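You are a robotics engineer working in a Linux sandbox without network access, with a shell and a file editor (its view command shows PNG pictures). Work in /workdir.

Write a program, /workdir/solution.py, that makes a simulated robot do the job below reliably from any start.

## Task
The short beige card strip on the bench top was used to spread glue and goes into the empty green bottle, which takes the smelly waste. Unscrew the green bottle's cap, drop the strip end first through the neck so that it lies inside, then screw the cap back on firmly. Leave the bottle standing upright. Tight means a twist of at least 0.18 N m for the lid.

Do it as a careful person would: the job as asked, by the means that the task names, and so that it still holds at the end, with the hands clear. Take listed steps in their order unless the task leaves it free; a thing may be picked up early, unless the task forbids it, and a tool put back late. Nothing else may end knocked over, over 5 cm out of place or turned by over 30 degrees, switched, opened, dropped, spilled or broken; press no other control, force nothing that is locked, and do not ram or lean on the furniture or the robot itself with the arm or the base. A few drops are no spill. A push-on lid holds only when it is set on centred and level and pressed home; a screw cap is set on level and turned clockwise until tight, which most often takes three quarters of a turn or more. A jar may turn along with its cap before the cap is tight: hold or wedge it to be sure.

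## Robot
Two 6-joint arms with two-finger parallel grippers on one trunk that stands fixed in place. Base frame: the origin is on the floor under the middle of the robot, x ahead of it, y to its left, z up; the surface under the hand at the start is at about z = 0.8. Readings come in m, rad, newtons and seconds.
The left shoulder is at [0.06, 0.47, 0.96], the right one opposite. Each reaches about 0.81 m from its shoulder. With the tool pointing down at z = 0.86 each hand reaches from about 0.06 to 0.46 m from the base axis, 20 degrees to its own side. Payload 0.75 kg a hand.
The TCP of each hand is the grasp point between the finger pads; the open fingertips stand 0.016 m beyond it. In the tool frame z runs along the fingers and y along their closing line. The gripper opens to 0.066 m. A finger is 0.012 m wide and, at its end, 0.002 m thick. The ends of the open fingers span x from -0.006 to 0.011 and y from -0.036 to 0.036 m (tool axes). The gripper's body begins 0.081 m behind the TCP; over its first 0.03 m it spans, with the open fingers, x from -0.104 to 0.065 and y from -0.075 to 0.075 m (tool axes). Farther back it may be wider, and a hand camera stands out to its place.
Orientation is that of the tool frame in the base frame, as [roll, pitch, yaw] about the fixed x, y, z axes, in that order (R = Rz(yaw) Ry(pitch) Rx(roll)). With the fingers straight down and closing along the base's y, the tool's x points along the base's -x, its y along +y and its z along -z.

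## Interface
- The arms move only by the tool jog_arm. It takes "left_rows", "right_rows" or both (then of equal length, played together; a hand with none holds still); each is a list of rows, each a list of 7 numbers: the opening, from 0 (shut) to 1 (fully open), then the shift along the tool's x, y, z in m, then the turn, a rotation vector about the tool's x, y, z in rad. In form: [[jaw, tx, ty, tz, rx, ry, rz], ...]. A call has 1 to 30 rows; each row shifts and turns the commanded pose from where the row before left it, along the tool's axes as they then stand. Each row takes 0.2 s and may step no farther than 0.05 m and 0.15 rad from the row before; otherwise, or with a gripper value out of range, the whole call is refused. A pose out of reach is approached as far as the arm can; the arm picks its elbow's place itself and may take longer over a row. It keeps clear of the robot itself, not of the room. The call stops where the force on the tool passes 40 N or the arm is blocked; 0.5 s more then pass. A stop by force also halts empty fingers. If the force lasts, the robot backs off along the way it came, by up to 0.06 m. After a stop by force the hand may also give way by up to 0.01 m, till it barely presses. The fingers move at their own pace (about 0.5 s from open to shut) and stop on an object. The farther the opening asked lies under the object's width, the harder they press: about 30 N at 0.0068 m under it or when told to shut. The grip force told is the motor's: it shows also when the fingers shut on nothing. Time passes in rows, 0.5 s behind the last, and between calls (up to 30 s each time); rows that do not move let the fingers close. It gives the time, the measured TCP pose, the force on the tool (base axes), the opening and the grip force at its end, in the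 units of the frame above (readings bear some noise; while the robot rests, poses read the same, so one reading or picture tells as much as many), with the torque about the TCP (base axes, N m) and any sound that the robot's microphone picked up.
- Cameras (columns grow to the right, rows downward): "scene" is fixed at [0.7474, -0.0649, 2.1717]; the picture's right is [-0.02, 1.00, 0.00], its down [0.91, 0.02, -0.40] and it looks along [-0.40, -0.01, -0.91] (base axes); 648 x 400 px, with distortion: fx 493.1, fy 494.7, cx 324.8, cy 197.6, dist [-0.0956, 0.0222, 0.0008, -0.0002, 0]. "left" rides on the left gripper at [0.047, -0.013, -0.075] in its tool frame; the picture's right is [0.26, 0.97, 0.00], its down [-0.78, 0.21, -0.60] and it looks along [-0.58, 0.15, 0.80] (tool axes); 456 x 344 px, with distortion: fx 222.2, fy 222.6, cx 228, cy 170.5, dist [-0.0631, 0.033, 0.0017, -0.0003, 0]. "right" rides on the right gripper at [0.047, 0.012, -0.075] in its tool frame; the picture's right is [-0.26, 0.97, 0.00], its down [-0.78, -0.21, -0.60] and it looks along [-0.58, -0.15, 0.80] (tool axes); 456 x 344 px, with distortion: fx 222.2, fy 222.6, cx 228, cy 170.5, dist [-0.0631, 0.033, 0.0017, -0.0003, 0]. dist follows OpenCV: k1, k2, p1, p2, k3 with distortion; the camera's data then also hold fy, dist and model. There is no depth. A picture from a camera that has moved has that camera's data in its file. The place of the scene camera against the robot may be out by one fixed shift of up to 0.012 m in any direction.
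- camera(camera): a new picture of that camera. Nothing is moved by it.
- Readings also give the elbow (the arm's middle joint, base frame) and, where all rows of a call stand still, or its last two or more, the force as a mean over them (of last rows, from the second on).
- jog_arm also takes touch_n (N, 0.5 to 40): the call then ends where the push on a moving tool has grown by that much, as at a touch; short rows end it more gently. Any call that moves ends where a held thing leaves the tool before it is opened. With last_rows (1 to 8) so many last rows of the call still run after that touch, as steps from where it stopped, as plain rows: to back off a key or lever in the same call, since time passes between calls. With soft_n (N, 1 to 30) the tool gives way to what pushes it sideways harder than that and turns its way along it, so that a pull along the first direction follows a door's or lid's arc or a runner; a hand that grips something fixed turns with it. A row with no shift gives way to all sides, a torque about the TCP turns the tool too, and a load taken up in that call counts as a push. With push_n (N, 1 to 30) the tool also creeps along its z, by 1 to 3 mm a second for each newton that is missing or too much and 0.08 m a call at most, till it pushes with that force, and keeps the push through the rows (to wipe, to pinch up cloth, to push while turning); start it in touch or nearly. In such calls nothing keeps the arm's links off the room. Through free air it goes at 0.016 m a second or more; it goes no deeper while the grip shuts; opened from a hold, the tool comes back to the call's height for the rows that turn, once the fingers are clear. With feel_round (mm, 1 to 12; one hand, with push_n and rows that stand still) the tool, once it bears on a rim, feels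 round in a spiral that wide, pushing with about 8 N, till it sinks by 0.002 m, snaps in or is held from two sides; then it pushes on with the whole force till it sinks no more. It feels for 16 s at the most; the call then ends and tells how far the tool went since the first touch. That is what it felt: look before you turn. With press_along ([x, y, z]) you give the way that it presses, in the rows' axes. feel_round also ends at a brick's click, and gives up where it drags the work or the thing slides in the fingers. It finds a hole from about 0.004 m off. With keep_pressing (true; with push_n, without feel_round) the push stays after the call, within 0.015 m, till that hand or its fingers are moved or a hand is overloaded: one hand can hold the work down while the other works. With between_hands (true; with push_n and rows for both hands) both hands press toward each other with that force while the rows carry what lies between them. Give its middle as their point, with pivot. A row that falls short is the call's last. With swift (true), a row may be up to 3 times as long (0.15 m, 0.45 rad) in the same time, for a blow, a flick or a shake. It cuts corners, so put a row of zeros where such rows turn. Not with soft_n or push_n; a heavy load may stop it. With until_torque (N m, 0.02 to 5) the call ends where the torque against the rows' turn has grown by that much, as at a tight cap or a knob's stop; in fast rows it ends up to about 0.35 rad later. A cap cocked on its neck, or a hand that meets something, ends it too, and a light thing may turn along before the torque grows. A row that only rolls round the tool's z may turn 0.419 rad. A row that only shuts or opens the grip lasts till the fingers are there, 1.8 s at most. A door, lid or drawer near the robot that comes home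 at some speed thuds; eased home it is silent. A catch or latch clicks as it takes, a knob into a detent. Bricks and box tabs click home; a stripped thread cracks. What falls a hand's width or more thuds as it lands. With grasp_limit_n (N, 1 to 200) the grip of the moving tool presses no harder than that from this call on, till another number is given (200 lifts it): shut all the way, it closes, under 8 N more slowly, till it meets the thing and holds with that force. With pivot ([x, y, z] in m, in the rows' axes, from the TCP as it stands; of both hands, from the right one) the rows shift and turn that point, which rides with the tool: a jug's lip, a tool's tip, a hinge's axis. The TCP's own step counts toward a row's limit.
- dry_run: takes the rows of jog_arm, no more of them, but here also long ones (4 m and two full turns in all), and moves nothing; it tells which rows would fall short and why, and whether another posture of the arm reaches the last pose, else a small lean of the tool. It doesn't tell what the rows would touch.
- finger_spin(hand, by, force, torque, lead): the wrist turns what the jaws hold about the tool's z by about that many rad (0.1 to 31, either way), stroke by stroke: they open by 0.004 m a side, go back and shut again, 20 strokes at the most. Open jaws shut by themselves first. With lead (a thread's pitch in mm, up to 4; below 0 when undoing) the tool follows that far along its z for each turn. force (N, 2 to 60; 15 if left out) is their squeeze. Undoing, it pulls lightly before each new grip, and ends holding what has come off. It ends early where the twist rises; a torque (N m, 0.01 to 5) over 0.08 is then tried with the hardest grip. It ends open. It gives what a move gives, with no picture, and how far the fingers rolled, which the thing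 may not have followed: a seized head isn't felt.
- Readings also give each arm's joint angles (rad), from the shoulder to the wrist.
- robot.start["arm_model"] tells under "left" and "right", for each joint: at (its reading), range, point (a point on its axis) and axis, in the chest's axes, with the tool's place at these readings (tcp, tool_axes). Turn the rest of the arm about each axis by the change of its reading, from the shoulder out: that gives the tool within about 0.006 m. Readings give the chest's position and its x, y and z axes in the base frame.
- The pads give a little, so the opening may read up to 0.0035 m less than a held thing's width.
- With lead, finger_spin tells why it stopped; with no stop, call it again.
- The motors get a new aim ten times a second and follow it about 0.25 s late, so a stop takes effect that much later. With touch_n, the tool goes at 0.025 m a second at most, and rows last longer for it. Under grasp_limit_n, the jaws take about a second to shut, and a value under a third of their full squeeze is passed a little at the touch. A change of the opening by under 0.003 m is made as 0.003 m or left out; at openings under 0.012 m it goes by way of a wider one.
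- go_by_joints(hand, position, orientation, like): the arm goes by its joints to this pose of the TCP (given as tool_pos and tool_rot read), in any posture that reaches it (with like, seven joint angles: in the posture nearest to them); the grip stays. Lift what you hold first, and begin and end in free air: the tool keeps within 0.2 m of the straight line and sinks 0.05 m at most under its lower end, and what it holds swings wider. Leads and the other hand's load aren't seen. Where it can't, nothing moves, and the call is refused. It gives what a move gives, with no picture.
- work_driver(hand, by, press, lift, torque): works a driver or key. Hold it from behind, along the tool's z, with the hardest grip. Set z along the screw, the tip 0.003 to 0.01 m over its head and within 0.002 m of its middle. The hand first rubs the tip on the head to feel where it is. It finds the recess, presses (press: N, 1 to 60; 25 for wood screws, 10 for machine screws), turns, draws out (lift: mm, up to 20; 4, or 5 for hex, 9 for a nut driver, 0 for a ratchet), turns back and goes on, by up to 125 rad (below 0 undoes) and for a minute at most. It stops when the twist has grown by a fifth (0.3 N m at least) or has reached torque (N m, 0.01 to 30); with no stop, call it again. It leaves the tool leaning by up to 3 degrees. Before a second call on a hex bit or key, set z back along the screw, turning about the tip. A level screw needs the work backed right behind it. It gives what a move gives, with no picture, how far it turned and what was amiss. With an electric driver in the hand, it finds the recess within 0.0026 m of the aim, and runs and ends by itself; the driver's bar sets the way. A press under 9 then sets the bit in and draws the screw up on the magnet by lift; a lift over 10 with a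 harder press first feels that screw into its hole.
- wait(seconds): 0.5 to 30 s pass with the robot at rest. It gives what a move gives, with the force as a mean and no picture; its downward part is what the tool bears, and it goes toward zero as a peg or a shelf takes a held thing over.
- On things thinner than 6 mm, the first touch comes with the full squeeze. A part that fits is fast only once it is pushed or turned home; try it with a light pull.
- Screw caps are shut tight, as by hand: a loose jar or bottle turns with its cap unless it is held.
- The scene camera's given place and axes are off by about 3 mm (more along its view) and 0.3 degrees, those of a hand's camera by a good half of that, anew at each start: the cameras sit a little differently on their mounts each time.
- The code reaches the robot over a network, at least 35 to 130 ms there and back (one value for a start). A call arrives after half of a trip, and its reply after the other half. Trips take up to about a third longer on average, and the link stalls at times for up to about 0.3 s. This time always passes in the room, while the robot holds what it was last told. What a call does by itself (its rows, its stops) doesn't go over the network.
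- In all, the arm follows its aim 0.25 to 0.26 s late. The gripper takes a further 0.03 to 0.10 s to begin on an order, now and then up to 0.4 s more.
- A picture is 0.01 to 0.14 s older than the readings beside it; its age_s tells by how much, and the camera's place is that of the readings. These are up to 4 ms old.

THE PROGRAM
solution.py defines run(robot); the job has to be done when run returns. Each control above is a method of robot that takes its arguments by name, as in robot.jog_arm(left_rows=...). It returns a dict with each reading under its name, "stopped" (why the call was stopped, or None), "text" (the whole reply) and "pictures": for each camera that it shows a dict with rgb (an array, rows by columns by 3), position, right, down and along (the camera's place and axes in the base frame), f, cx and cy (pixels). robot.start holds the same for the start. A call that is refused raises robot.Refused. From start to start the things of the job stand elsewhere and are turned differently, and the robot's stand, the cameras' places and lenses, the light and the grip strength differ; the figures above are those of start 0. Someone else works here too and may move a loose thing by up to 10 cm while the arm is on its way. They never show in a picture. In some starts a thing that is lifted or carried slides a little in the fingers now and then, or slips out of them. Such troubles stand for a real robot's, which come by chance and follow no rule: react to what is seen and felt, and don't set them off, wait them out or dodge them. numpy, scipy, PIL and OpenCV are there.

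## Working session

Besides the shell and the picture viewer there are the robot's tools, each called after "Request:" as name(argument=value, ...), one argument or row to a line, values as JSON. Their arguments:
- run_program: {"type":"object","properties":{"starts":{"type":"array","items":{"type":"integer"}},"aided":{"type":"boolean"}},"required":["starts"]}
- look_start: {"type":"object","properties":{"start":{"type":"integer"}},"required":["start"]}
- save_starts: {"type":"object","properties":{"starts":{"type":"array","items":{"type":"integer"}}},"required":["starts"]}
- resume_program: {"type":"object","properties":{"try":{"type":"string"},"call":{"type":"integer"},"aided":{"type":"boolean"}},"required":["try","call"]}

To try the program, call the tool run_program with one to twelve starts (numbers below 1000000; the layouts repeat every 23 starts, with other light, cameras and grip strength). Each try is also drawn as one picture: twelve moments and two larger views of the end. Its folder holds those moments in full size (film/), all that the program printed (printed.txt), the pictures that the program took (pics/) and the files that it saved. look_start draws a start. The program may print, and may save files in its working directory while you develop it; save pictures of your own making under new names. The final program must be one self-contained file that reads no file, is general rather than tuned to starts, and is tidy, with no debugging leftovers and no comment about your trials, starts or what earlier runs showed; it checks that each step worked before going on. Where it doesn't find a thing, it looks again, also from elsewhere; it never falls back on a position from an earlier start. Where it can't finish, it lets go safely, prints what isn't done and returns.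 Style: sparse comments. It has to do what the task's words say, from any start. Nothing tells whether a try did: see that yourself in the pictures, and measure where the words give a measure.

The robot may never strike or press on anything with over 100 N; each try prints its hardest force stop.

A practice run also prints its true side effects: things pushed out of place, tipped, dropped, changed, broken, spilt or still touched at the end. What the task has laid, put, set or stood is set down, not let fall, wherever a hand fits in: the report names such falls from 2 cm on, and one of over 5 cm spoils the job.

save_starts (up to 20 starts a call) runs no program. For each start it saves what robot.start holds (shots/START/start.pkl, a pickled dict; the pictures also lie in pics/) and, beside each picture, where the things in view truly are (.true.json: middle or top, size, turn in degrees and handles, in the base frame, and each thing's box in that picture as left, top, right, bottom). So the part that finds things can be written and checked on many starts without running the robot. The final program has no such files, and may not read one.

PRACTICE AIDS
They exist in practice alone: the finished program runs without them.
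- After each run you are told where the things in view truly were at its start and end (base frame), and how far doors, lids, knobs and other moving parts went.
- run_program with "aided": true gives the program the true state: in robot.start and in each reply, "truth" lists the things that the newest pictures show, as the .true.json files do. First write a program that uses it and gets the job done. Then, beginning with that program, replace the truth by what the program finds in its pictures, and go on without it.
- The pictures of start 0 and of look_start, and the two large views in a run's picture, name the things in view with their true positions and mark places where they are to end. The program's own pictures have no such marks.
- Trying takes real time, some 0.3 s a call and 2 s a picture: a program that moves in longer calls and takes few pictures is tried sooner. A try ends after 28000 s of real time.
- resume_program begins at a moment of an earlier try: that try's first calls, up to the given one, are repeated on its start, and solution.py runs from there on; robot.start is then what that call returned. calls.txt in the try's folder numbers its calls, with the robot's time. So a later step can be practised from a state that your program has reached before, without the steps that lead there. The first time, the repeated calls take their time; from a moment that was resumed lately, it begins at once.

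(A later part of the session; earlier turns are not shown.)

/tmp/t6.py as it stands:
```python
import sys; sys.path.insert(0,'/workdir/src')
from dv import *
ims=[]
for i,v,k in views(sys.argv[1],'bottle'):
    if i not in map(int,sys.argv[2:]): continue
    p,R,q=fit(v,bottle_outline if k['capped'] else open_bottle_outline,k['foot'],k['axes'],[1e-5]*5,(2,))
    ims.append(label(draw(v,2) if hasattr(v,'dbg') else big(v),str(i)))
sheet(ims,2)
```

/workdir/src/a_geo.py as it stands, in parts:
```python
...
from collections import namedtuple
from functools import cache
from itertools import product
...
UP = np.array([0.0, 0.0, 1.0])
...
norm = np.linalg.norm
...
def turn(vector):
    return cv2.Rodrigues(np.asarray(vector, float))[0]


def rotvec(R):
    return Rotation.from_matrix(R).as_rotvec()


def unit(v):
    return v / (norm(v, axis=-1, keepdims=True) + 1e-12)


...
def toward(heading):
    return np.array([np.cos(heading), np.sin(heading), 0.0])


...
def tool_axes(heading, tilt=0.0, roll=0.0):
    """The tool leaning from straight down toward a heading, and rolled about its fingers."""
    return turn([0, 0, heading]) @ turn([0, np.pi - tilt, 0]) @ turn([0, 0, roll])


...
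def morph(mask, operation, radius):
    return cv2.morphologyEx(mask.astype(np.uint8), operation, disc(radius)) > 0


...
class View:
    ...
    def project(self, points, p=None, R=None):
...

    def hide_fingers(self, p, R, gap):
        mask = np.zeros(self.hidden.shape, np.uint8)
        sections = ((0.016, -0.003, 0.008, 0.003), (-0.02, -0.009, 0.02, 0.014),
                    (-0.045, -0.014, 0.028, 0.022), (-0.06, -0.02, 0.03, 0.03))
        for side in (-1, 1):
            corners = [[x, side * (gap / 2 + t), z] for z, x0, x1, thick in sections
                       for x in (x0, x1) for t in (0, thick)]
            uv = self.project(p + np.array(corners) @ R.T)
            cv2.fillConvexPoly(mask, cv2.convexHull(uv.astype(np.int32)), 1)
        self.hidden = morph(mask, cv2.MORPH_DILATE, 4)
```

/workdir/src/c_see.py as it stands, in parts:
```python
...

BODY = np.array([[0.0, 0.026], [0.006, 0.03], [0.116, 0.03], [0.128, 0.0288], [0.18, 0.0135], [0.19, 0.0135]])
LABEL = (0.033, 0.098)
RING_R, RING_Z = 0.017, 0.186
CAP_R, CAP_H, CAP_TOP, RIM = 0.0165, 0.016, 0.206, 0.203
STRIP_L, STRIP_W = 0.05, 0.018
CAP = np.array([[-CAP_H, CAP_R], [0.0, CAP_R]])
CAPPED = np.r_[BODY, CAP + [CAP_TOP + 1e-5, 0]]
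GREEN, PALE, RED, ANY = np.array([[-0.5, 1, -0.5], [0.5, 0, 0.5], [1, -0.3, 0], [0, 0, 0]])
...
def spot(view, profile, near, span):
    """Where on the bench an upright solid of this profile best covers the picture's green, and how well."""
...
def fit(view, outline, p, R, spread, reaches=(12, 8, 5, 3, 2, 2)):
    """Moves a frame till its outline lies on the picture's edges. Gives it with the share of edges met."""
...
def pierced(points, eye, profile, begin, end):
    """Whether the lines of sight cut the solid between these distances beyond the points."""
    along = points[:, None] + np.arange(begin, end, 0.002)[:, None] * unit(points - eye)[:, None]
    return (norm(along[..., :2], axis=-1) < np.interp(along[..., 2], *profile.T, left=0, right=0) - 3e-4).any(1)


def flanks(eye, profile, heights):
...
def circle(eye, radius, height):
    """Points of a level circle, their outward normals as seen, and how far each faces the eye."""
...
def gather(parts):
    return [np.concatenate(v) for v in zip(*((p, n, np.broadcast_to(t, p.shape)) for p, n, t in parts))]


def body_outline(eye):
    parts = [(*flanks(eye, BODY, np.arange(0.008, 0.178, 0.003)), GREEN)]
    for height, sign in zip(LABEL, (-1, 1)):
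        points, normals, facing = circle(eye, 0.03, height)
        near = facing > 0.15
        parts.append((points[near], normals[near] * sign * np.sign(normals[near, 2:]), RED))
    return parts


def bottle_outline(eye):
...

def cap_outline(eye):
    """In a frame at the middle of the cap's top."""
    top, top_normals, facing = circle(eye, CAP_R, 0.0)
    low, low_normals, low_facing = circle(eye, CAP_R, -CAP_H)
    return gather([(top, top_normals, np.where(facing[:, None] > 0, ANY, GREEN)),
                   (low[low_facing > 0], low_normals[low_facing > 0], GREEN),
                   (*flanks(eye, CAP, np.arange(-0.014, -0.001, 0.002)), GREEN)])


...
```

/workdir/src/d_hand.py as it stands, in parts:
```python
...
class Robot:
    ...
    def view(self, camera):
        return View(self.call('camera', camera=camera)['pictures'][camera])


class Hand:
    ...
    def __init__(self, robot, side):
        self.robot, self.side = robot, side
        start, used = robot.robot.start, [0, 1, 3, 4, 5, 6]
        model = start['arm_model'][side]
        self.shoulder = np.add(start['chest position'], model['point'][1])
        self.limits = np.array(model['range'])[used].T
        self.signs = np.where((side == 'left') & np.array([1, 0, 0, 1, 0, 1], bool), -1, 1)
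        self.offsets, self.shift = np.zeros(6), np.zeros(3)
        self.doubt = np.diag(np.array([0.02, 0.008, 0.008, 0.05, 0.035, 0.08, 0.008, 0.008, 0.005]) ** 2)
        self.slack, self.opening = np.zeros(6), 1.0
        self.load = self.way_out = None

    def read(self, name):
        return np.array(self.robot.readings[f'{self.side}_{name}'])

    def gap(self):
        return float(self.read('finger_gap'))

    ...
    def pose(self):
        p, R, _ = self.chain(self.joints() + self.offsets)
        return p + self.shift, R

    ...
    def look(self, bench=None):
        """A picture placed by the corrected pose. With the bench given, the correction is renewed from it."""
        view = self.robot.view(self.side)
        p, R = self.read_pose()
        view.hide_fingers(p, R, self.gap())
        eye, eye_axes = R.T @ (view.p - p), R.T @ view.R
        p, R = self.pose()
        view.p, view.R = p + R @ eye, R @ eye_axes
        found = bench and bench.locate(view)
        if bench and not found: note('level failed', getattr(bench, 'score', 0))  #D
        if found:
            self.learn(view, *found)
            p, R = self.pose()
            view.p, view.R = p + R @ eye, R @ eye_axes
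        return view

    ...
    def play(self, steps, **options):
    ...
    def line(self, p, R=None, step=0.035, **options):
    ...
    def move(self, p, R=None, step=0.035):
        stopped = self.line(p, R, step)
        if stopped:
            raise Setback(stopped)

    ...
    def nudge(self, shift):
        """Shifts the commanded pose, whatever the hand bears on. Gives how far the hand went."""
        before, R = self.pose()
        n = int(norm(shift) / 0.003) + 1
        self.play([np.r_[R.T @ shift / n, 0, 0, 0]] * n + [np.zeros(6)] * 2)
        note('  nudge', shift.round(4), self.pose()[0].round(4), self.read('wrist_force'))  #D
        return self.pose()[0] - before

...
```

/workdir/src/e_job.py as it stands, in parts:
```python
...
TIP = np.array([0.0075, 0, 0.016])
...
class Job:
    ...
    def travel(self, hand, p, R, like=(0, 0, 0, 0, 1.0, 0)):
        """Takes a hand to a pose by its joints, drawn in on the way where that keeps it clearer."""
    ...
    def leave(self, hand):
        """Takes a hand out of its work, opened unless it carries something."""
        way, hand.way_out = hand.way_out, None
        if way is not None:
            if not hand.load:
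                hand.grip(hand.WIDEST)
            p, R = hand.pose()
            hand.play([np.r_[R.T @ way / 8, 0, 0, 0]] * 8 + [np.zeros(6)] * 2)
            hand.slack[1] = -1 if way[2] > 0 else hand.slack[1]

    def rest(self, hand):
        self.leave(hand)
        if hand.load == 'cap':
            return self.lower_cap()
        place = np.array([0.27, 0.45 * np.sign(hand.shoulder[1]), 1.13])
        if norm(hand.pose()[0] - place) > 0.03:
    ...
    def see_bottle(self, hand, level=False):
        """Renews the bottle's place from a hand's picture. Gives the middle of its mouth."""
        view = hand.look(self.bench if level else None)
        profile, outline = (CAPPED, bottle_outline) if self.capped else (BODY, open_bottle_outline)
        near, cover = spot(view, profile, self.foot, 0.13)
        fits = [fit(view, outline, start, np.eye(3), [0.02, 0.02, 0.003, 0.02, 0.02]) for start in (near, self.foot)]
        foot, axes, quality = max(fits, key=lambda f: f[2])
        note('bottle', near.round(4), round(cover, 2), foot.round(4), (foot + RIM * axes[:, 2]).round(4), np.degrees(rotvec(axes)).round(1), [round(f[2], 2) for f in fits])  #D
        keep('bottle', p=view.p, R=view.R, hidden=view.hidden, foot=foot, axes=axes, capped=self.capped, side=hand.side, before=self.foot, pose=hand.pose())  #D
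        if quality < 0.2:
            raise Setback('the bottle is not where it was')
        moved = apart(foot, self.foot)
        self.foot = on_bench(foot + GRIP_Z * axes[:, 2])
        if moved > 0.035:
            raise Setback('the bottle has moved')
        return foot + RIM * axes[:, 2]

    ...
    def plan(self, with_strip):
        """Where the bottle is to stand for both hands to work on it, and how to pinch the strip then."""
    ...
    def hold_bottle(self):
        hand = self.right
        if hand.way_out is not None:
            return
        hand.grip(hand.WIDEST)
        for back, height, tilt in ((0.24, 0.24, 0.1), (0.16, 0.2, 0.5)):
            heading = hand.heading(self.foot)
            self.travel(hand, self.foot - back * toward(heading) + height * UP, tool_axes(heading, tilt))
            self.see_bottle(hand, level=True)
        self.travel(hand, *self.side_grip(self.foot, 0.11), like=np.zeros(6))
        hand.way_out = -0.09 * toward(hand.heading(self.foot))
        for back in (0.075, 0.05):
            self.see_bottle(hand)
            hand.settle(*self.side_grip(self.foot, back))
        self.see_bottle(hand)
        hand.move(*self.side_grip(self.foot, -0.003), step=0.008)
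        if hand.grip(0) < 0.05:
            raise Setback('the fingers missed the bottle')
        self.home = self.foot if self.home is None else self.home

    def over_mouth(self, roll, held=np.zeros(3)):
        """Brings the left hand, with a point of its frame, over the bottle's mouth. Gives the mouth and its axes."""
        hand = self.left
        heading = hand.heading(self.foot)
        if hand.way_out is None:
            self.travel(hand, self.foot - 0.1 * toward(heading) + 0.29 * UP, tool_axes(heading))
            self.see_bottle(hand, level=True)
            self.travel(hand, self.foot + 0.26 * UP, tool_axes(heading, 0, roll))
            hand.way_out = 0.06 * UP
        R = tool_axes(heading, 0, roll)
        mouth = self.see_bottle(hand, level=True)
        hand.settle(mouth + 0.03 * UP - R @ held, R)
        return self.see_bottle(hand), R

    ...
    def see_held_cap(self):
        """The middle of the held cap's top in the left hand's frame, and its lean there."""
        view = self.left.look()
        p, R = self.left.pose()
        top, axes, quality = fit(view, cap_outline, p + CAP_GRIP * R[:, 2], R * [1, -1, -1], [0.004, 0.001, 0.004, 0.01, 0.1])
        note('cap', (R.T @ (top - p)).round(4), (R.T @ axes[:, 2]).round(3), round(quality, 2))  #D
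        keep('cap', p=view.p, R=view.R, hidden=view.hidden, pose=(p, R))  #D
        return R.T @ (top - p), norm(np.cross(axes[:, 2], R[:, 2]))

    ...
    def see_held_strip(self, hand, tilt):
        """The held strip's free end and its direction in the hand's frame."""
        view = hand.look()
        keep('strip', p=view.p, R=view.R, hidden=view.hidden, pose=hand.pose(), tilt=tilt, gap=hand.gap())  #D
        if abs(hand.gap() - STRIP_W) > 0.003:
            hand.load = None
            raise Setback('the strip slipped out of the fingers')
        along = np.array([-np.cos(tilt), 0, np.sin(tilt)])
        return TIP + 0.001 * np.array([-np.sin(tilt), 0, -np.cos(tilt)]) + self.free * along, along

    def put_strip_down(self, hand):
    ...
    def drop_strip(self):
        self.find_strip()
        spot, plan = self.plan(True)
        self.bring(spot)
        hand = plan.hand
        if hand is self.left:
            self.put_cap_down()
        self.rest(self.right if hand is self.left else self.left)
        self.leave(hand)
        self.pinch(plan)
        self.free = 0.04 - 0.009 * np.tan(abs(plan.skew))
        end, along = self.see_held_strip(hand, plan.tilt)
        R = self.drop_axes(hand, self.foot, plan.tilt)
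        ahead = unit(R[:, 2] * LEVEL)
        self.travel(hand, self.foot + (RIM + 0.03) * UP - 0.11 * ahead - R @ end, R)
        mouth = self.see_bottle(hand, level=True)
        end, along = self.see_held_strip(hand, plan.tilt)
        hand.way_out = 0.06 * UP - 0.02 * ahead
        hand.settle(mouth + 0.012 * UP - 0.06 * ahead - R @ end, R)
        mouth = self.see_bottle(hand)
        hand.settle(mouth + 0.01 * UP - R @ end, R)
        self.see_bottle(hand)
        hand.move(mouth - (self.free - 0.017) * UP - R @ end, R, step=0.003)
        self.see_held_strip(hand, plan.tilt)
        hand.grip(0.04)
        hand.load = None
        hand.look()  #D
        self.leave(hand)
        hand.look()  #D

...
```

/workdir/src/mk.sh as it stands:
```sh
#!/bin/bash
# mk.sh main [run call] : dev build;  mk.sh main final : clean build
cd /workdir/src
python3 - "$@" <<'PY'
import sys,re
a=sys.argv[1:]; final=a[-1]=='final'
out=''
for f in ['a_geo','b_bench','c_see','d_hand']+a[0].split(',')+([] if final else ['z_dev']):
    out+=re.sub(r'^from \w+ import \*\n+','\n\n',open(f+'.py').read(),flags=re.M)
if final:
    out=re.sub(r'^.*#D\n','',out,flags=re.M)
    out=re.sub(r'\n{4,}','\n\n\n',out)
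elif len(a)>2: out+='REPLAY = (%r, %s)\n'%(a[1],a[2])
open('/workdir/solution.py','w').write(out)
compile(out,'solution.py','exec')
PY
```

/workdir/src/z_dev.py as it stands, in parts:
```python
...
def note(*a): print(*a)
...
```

View /tmp/m.png

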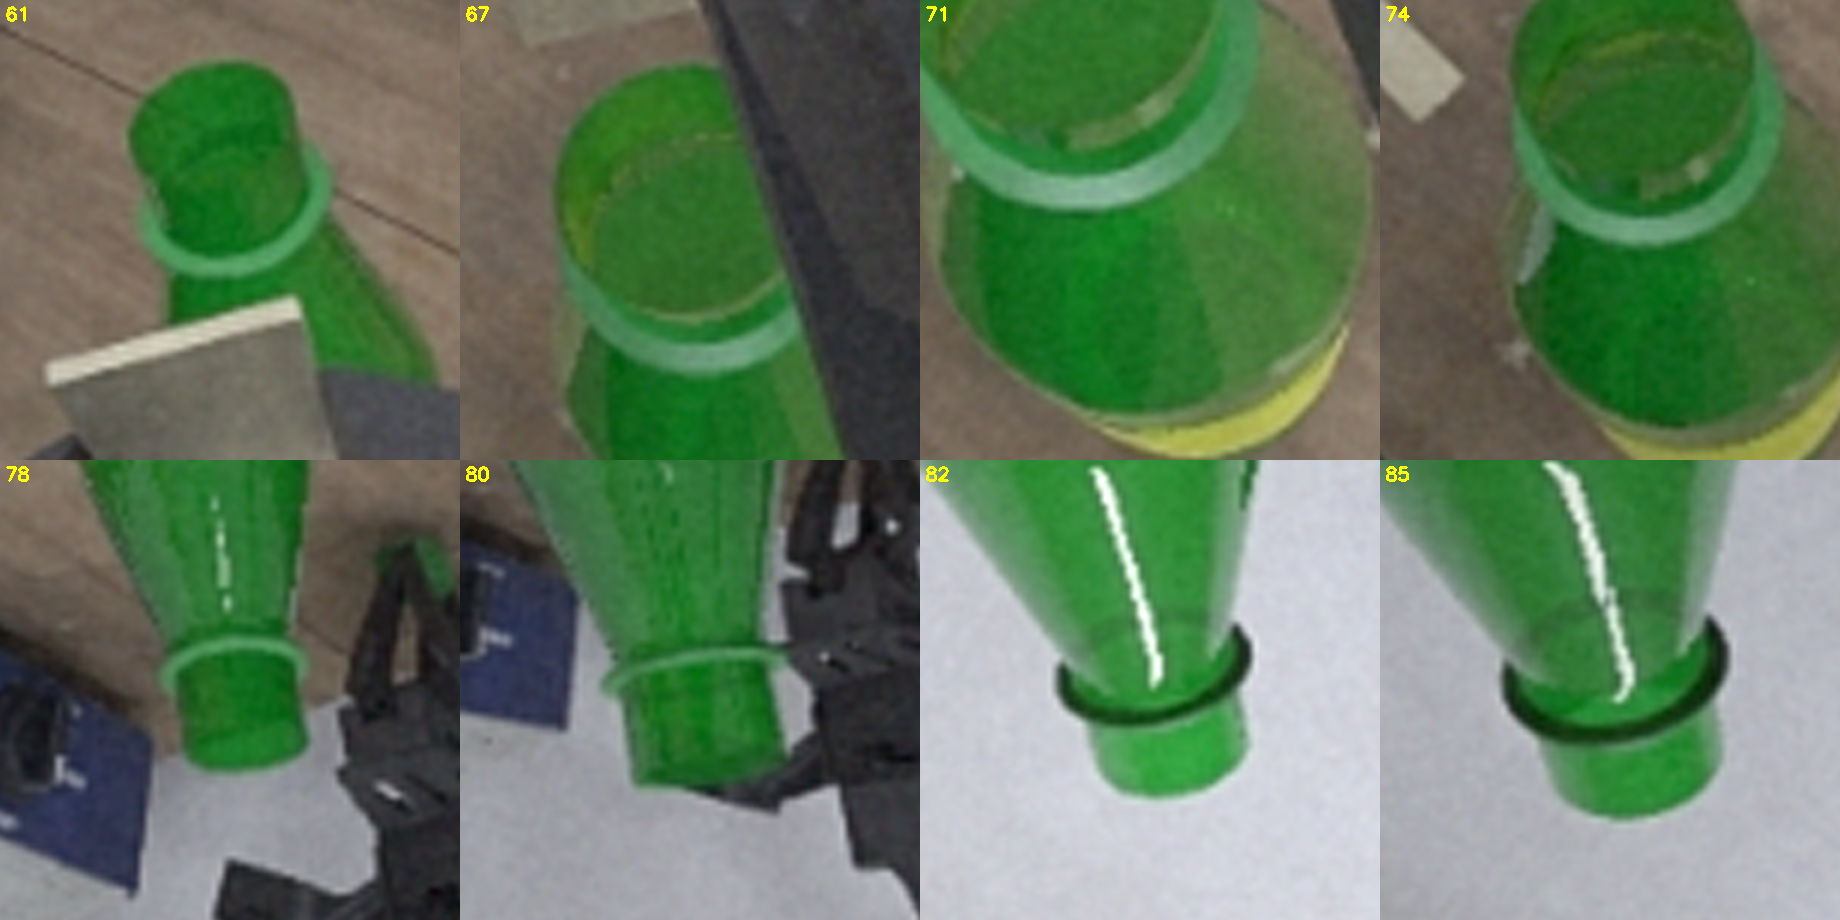

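```bash
cd /workdir/src && python3 - <<'E'
s=open('a_geo.py').read()
a=s.index("    def hide_fingers")
s=s[:a]+'''    def hide(self, corners):
        mask = np.zeros(self.hidden.shape, np.uint8)
        cv2.fillConvexPoly(mask, cv2.convexHull(self.project(corners).round().astype(np.int32)), 1)
        self.hidden = self.hidden | morph(mask, cv2.MORPH_DILATE, 4)
'''
open('a_geo.py','w').write(s)
s=open('d_hand.py').read()
s=s.replace('''        view.hide_fingers(p, R, self.gap())
''','''        for side in (-1, 1):
            view.hide(p + (self.FINGER + [0, self.gap() / 2, 0]) * [1, side, 1] @ R.T)
''')
s=s.replace('''    HULL =''','''    FINGER = np.array([[x, y, z] for z, xs, thick in (
        (0.016, (-0.003, 0.008), 0.003), (-0.02, (-0.009, 0.02), 0.014),
        (-0.045, (-0.014, 0.028), 0.022), (-0.06, (-0.02, 0.03), 0.03)) for x in xs for y in (0, thick)])
    HULL =''')
open('d_hand.py','w').write(s)
s=open('c_see.py').read()
s=s.replace('''BODY = np.array([[0.0, 0.026], [0.006, 0.03], [0.116, 0.03], [0.128, 0.0288], [0.18, 0.0135], [0.19, 0.0135]])
LABEL = (0.033, 0.098)
RING_R, RING_Z = 0.017, 0.186
CAP_R, CAP_H, CAP_TOP, RIM = 0.0165, 0.016, 0.206, 0.203
''','''NECK_R, RING_R, RING_Z, RIM = 0.014, 0.017, 0.186, 0.203
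CAP_R, CAP_H, CAP_TOP = 0.0165, 0.016, 0.206
BODY = np.array([[0.0, 0.026], [0.006, 0.03], [0.116, 0.03], [0.128, 0.0288], [0.18, NECK_R], [RIM, NECK_R]])
LABEL = (0.033, 0.098)
''')
s=s.replace("CAPPED = np.r_[BODY, CAP + [CAP_TOP + 1e-5, 0]]","CAPPED = np.r_[BODY[:-1], [[CAP_TOP - CAP_H - 1e-5, NECK_R]], CAP + [CAP_TOP, 0]]")
a=s.index("def body_outline"); b=s.index("def cap_outline")
s=s[:a]+'''def bottle_outline(eye, capped):
    profile, radius, height = (CAPPED, CAP_R, CAP_TOP) if capped else (BODY, NECK_R, RIM)
    parts = [(*flanks(eye, BODY, np.arange(0.008, 0.178, 0.003)), GREEN)]
    for level, sign in zip(LABEL, (-1, 1)):
        points, normals, facing = circle(eye, 0.03, level)
        near = facing > 0.15
        parts.append((points[near], normals[near] * sign * np.sign(normals[near, 2:]), RED))
    top, top_normals, facing = circle(eye, radius, height)
    outer = (facing > 0) != (eye[2] > height)
    heads = [(*flanks(eye, profile, np.arange(0.192, height - 0.001, 0.002)), capped), (top[outer], top_normals[outer], capped)]
    if eye[2] > RING_Z:
        heads.append((*circle(eye, RING_R, RING_Z)[:2], True))
    for points, normals, pale in heads:
        backed = pierced(points, eye, BODY, 0.004, 0.22)
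        parts.append((points[~backed], normals[~backed], GREEN))
        if pale:
            parts.append((points[backed], normals[backed], PALE))
    if capped and eye[2] > height:
        parts.append((top[~outer], top_normals[~outer], ANY))
    points, normals, tints = gather(parts)
    seen = ~pierced(points, eye, profile, -0.22, -0.003)
    return points[seen], normals[seen], tints[seen]


def strip_outline(eye, free):
    """In a frame at the pinch, with z toward the free end and y across the strip."""
    face, half, rear = 0.001 * np.sign(eye[0]), STRIP_W / 2, free - STRIP_L
    parts = []
    for a, b, outward in (((face, -half, free), (face, half, free), (0, 0, 1)),
                          ((-face, -half, rear), (-face, half, rear), (0, 0, -1)),
                          ((face, -half, rear), (face, -half, free), (0, -1, 0)),
                          ((face, half, rear), (face, half, free), (0, 1, 0))):
        points = np.linspace(a, b, 22)[1:-1]
        normals = unit(np.cross(points[-1] - points[0], points - eye))
        parts.append((points, normals * np.sign(normals @ outward)[:, None], ANY))
    return gather(parts)


'''+s[b:]
open('c_see.py','w').write(s)

s=open('e_job.py').read()
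s=s.replace('''            p, R = hand.pose()
            hand.play([np.r_[R.T @ way / 8, 0, 0, 0]] * 8 + [np.zeros(6)] * 2)
            hand.slack[1] = -1 if way[2] > 0 else hand.slack[1]
''','''            try:
                hand.line(hand.pose()[0] + way, step=0.012)
            except Setback:
                hand.nudge(way)
''')
s=s.replace('''        profile, outline = (CAPPED, bottle_outline) if self.capped else (BODY, open_bottle_outline)
        near, cover = spot(view, profile, self.foot, 0.13)
''','''        if hand.load:
            p, R = hand.pose()
            view.hide(p + hand.held @ R.T)
        outline = partial(bottle_outline, capped=self.capped)
        near, cover = spot(view, BODY, self.foot, 0.13)
''')
s=s.replace('''            self.travel(hand, self.foot - 0.1 * toward(heading) + 0.29 * UP, tool_axes(heading))
''','''            self.travel(hand, self.foot + 0.275 * UP, tool_axes(heading))
''')
s=s.replace('''        return R.T @ (top - p), norm(np.cross(axes[:, 2], R[:, 2]))''','''        rims = np.concatenate([circle(UP, CAP_R, height)[0] for height in CAP[:, 0]])
        self.left.held = (top + rims @ axes.T - p) @ R
        return R.T @ (top - p), norm(np.cross(axes[:, 2], R[:, 2]))''')
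s=s.replace('''        along = np.array([-np.cos(tilt), 0, np.sin(tilt)])
        return TIP + 0.001 * np.array([-np.sin(tilt), 0, -np.cos(tilt)]) + self.free * along, along
''','''        p, R = hand.pose()
        axes = turn([0, tilt - np.pi / 2, 0])
        pinch = TIP - 0.001 * axes[:, 0]
        a, A, quality = fit(view, partial(strip_outline, free=self.free), p + R @ pinch, R @ axes, [0.001, 0.001, 0.003, 0.02, 0.1], (6, 4, 3, 2, 2))
        note('held strip', (axes.T @ (R.T @ (a - p) - pinch)).round(4), np.degrees(rotvec((R @ axes).T @ A)).round(1), round(quality, 2))  #D
        pinch, axes = R.T @ (a - p), R.T @ A
        hand.held = pinch + np.array(list(product((-0.001, 0.001), (-STRIP_W / 2, STRIP_W / 2), (self.free - STRIP_L, self.free)))) @ axes.T
        return pinch + self.free * axes[:, 2], axes[:, 2]
''')
s=s.replace("pose=hand.pose(), tilt=tilt,","pose=hand.pose(), tilt=tilt, free=self.free,")
s=s.replace("mouth + 0.012 * UP - 0.06 * ahead - R @ end","mouth + 0.006 * UP - 0.08 * ahead - R @ end")
s=s.replace('''        self.see_bottle(hand)
        hand.move(mouth - (self''','''        self.see_bottle(hand)
        self.see_held_strip(hand, plan.tilt)
        hand.move(mouth - (self''')
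s=s.replace("if quality < 0.2:","if quality < 0.0:")
open('e_job.py','w').write(s)
s=open('a_geo.py').read().replace("from functools import cache","from functools import cache, partial");open('a_geo.py','w').write(s)
s=open('d_hand.py').read().replace("self.load = self.way_out = None","self.load = self.held = self.way_out = None");open('d_hand.py','w').write(s)
E
sed -i 's/bottle_outline if k\[.capped.\] else open_bottle_outline/partial(bottle_outline,capped=k["capped"])/' /tmp/t6.py
./mk.sh e_job
```

```text
(no output)
```

Request:
run_program(
  starts=[3,20,12],
  aided=true,
)

```text
start 3: the program ran to its end; ended at 90 s after 47 calls; force stops 0; side effects: thinner bottle/cap is still touched; picture: runs/016_start3/film.png
truly, at the start (base frame, m): thinner bottle middle [0.312, 0.097, 0.901], turned -169.0 degrees; card strip middle [0.301, 0.003, 0.801], turned -118.0 degrees; lid middle [0.312, 0.097, 0.998], turned -169.0 degrees; lasting margin middle [0.571, -0.348, 0.9], its own corners [[0.64, -0.32, 0.887], [0.522, -0.319, 0.914], [0.522, -0.372, 0.914], [0.64, -0.387, 0.887]], 44% lying open
truly, at the end (base frame, m): thinner bottle middle [0.311, 0.1, 0.901], turned -169.0 degrees; card strip middle [0.301, -0.09, 0.801], turned -110.0 degrees; lid middle [0.368, 0.401, 0.821], turned 48.0 degrees; bench stove knob middle [0.55, 0.358, 0.858], turned to 0.0 degrees (shut 0.0, open 150.0); lasting margin middle [0.571, -0.202, 0.901], its own corners [[0.64, -0.163, 0.887], [0.522, -0.178, 0.915], [0.522, -0.231, 0.916], [0.64, -0.23, 0.887]], 49% lying open; shoe on its last middle [0.64, -0.051, 0.853], turned -180.0 degrees; bench gas stove middle [0.734, 0.34, 0.867], turned -90.0 degrees; bound insole middle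 [0.65, 0.101, 0.807], turned 2.0 degrees; bound insole middle [0.65, 0.101, 0.802], turned 0.0 degrees; shoe on its last middle [0.64, -0.201, 0.853], turned -180.0 degrees; lasting margin middle [0.571, -0.348, 0.9], its own corners [[0.64, -0.32, 0.887], [0.522, -0.319, 0.914], [0.522, -0.372, 0.914], [0.64, -0.387, 0.887]], 44% lying open
truly, parts that move: bench stove knob turns from 0 (shut) to 150 (open) degrees: 0 at the start, 0 to 0 on the way, 0 at the end
SETBACK the strip is not where it was

start 20: the program ran to its end; ended at 141 s after 76 calls; force stops 0; side effects: thinner bottle/cap is still touched; picture: runs/016_start20/film.png
truly, at the start (base frame, m): thinner bottle middle [0.471, 0.146, 0.901], turned -148.0 degrees; card strip middle [0.502, -0.016, 0.801], turned -27.0 degrees; lid middle [0.471, 0.146, 0.998], turned -148.0 degrees; lasting margin middle [0.571, -0.348, 0.9], its own corners [[0.64, -0.32, 0.887], [0.522, -0.319, 0.914], [0.522, -0.372, 0.914], [0.64, -0.387, 0.887]], 44% lying open
truly, at the end (base frame, m): thinner bottle middle [0.336, 0.119, 0.902], turned -139.0 degrees; card strip middle [0.424, 0.175, 0.801], turned 10.0 degrees; lid middle [0.366, 0.396, 0.818], turned 73.0 degrees; bench stove knob middle [0.55, 0.358, 0.858], turned to 0.0 degrees (shut 0.0, open 150.0); bench gas stove middle [0.734, 0.34, 0.867], turned -90.0 degrees; shoe on its last middle [0.64, -0.051, 0.853], turned -180.0 degrees; bound insole middle [0.65, 0.101, 0.807], turned 2.0 degrees; bound insole middle [0.65, 0.101, 0.802], turned 0.0 degrees; lasting margin middle [0.571, -0.202, 0.901], its own corners [[0.64, -0.163, 0.887], [0.522, -0.178, 0.915], [0.522, -0.231, 0.916], [0.64, -0.23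, 0.887]], 49% lying open
truly, parts that move: bench stove knob turns from 0 (shut) to 150 (open) degrees: 0 at the start, 0 to 0 on the way, 0 at the end
SOUND heard: thud
 SETBACK stopped in row 8 (right hand): the held thing left the tool; the commanded pose is now the measured one

start 12: the program ran to its end; ended at 281 s after 160 calls; force stops 0; side effects: thinner bottle/cap on the floor; picture: runs/016_start12/film.png
truly, at the start (base frame, m): thinner bottle middle [0.416, 0.278, 0.901], turned -65.0 degrees; card strip middle [0.345, -0.037, 0.801], turned 88.0 degrees; lid middle [0.416, 0.278, 0.998], turned -65.0 degrees; lasting margin middle [0.571, -0.348, 0.9], its own corners [[0.64, -0.32, 0.887], [0.522, -0.319, 0.914], [0.522, -0.372, 0.914], [0.64, -0.387, 0.887]], 44% lying open; bench stove knob middle [0.55, 0.358, 0.858], turned to 0.0 degrees (shut 0.0, open 150.0)
truly, at the end (base frame, m): thinner bottle middle [0.418, 0.278, 0.901], turned -64.0 degrees; card strip middle [0.278, 0.071, 0.801], turned -149.0 degrees; lasting margin middle [0.571, -0.348, 0.9], its own corners [[0.64, -0.32, 0.887], [0.522, -0.319, 0.914], [0.522, -0.372, 0.914], [0.64, -0.387, 0.887]], 44% lying open; bench stove knob middle [0.55, 0.358, 0.858], turned to 0.0 degrees (shut 0.0, open 150.0)
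truly, parts that move: bench stove knob turns from 0 (shut) to 150 (open) degrees: 0 at the start, 0 to 0 on the way, 0 at the end
SOUND heard: thud
 SOUND heard: thud, thud, thud
 Done
```

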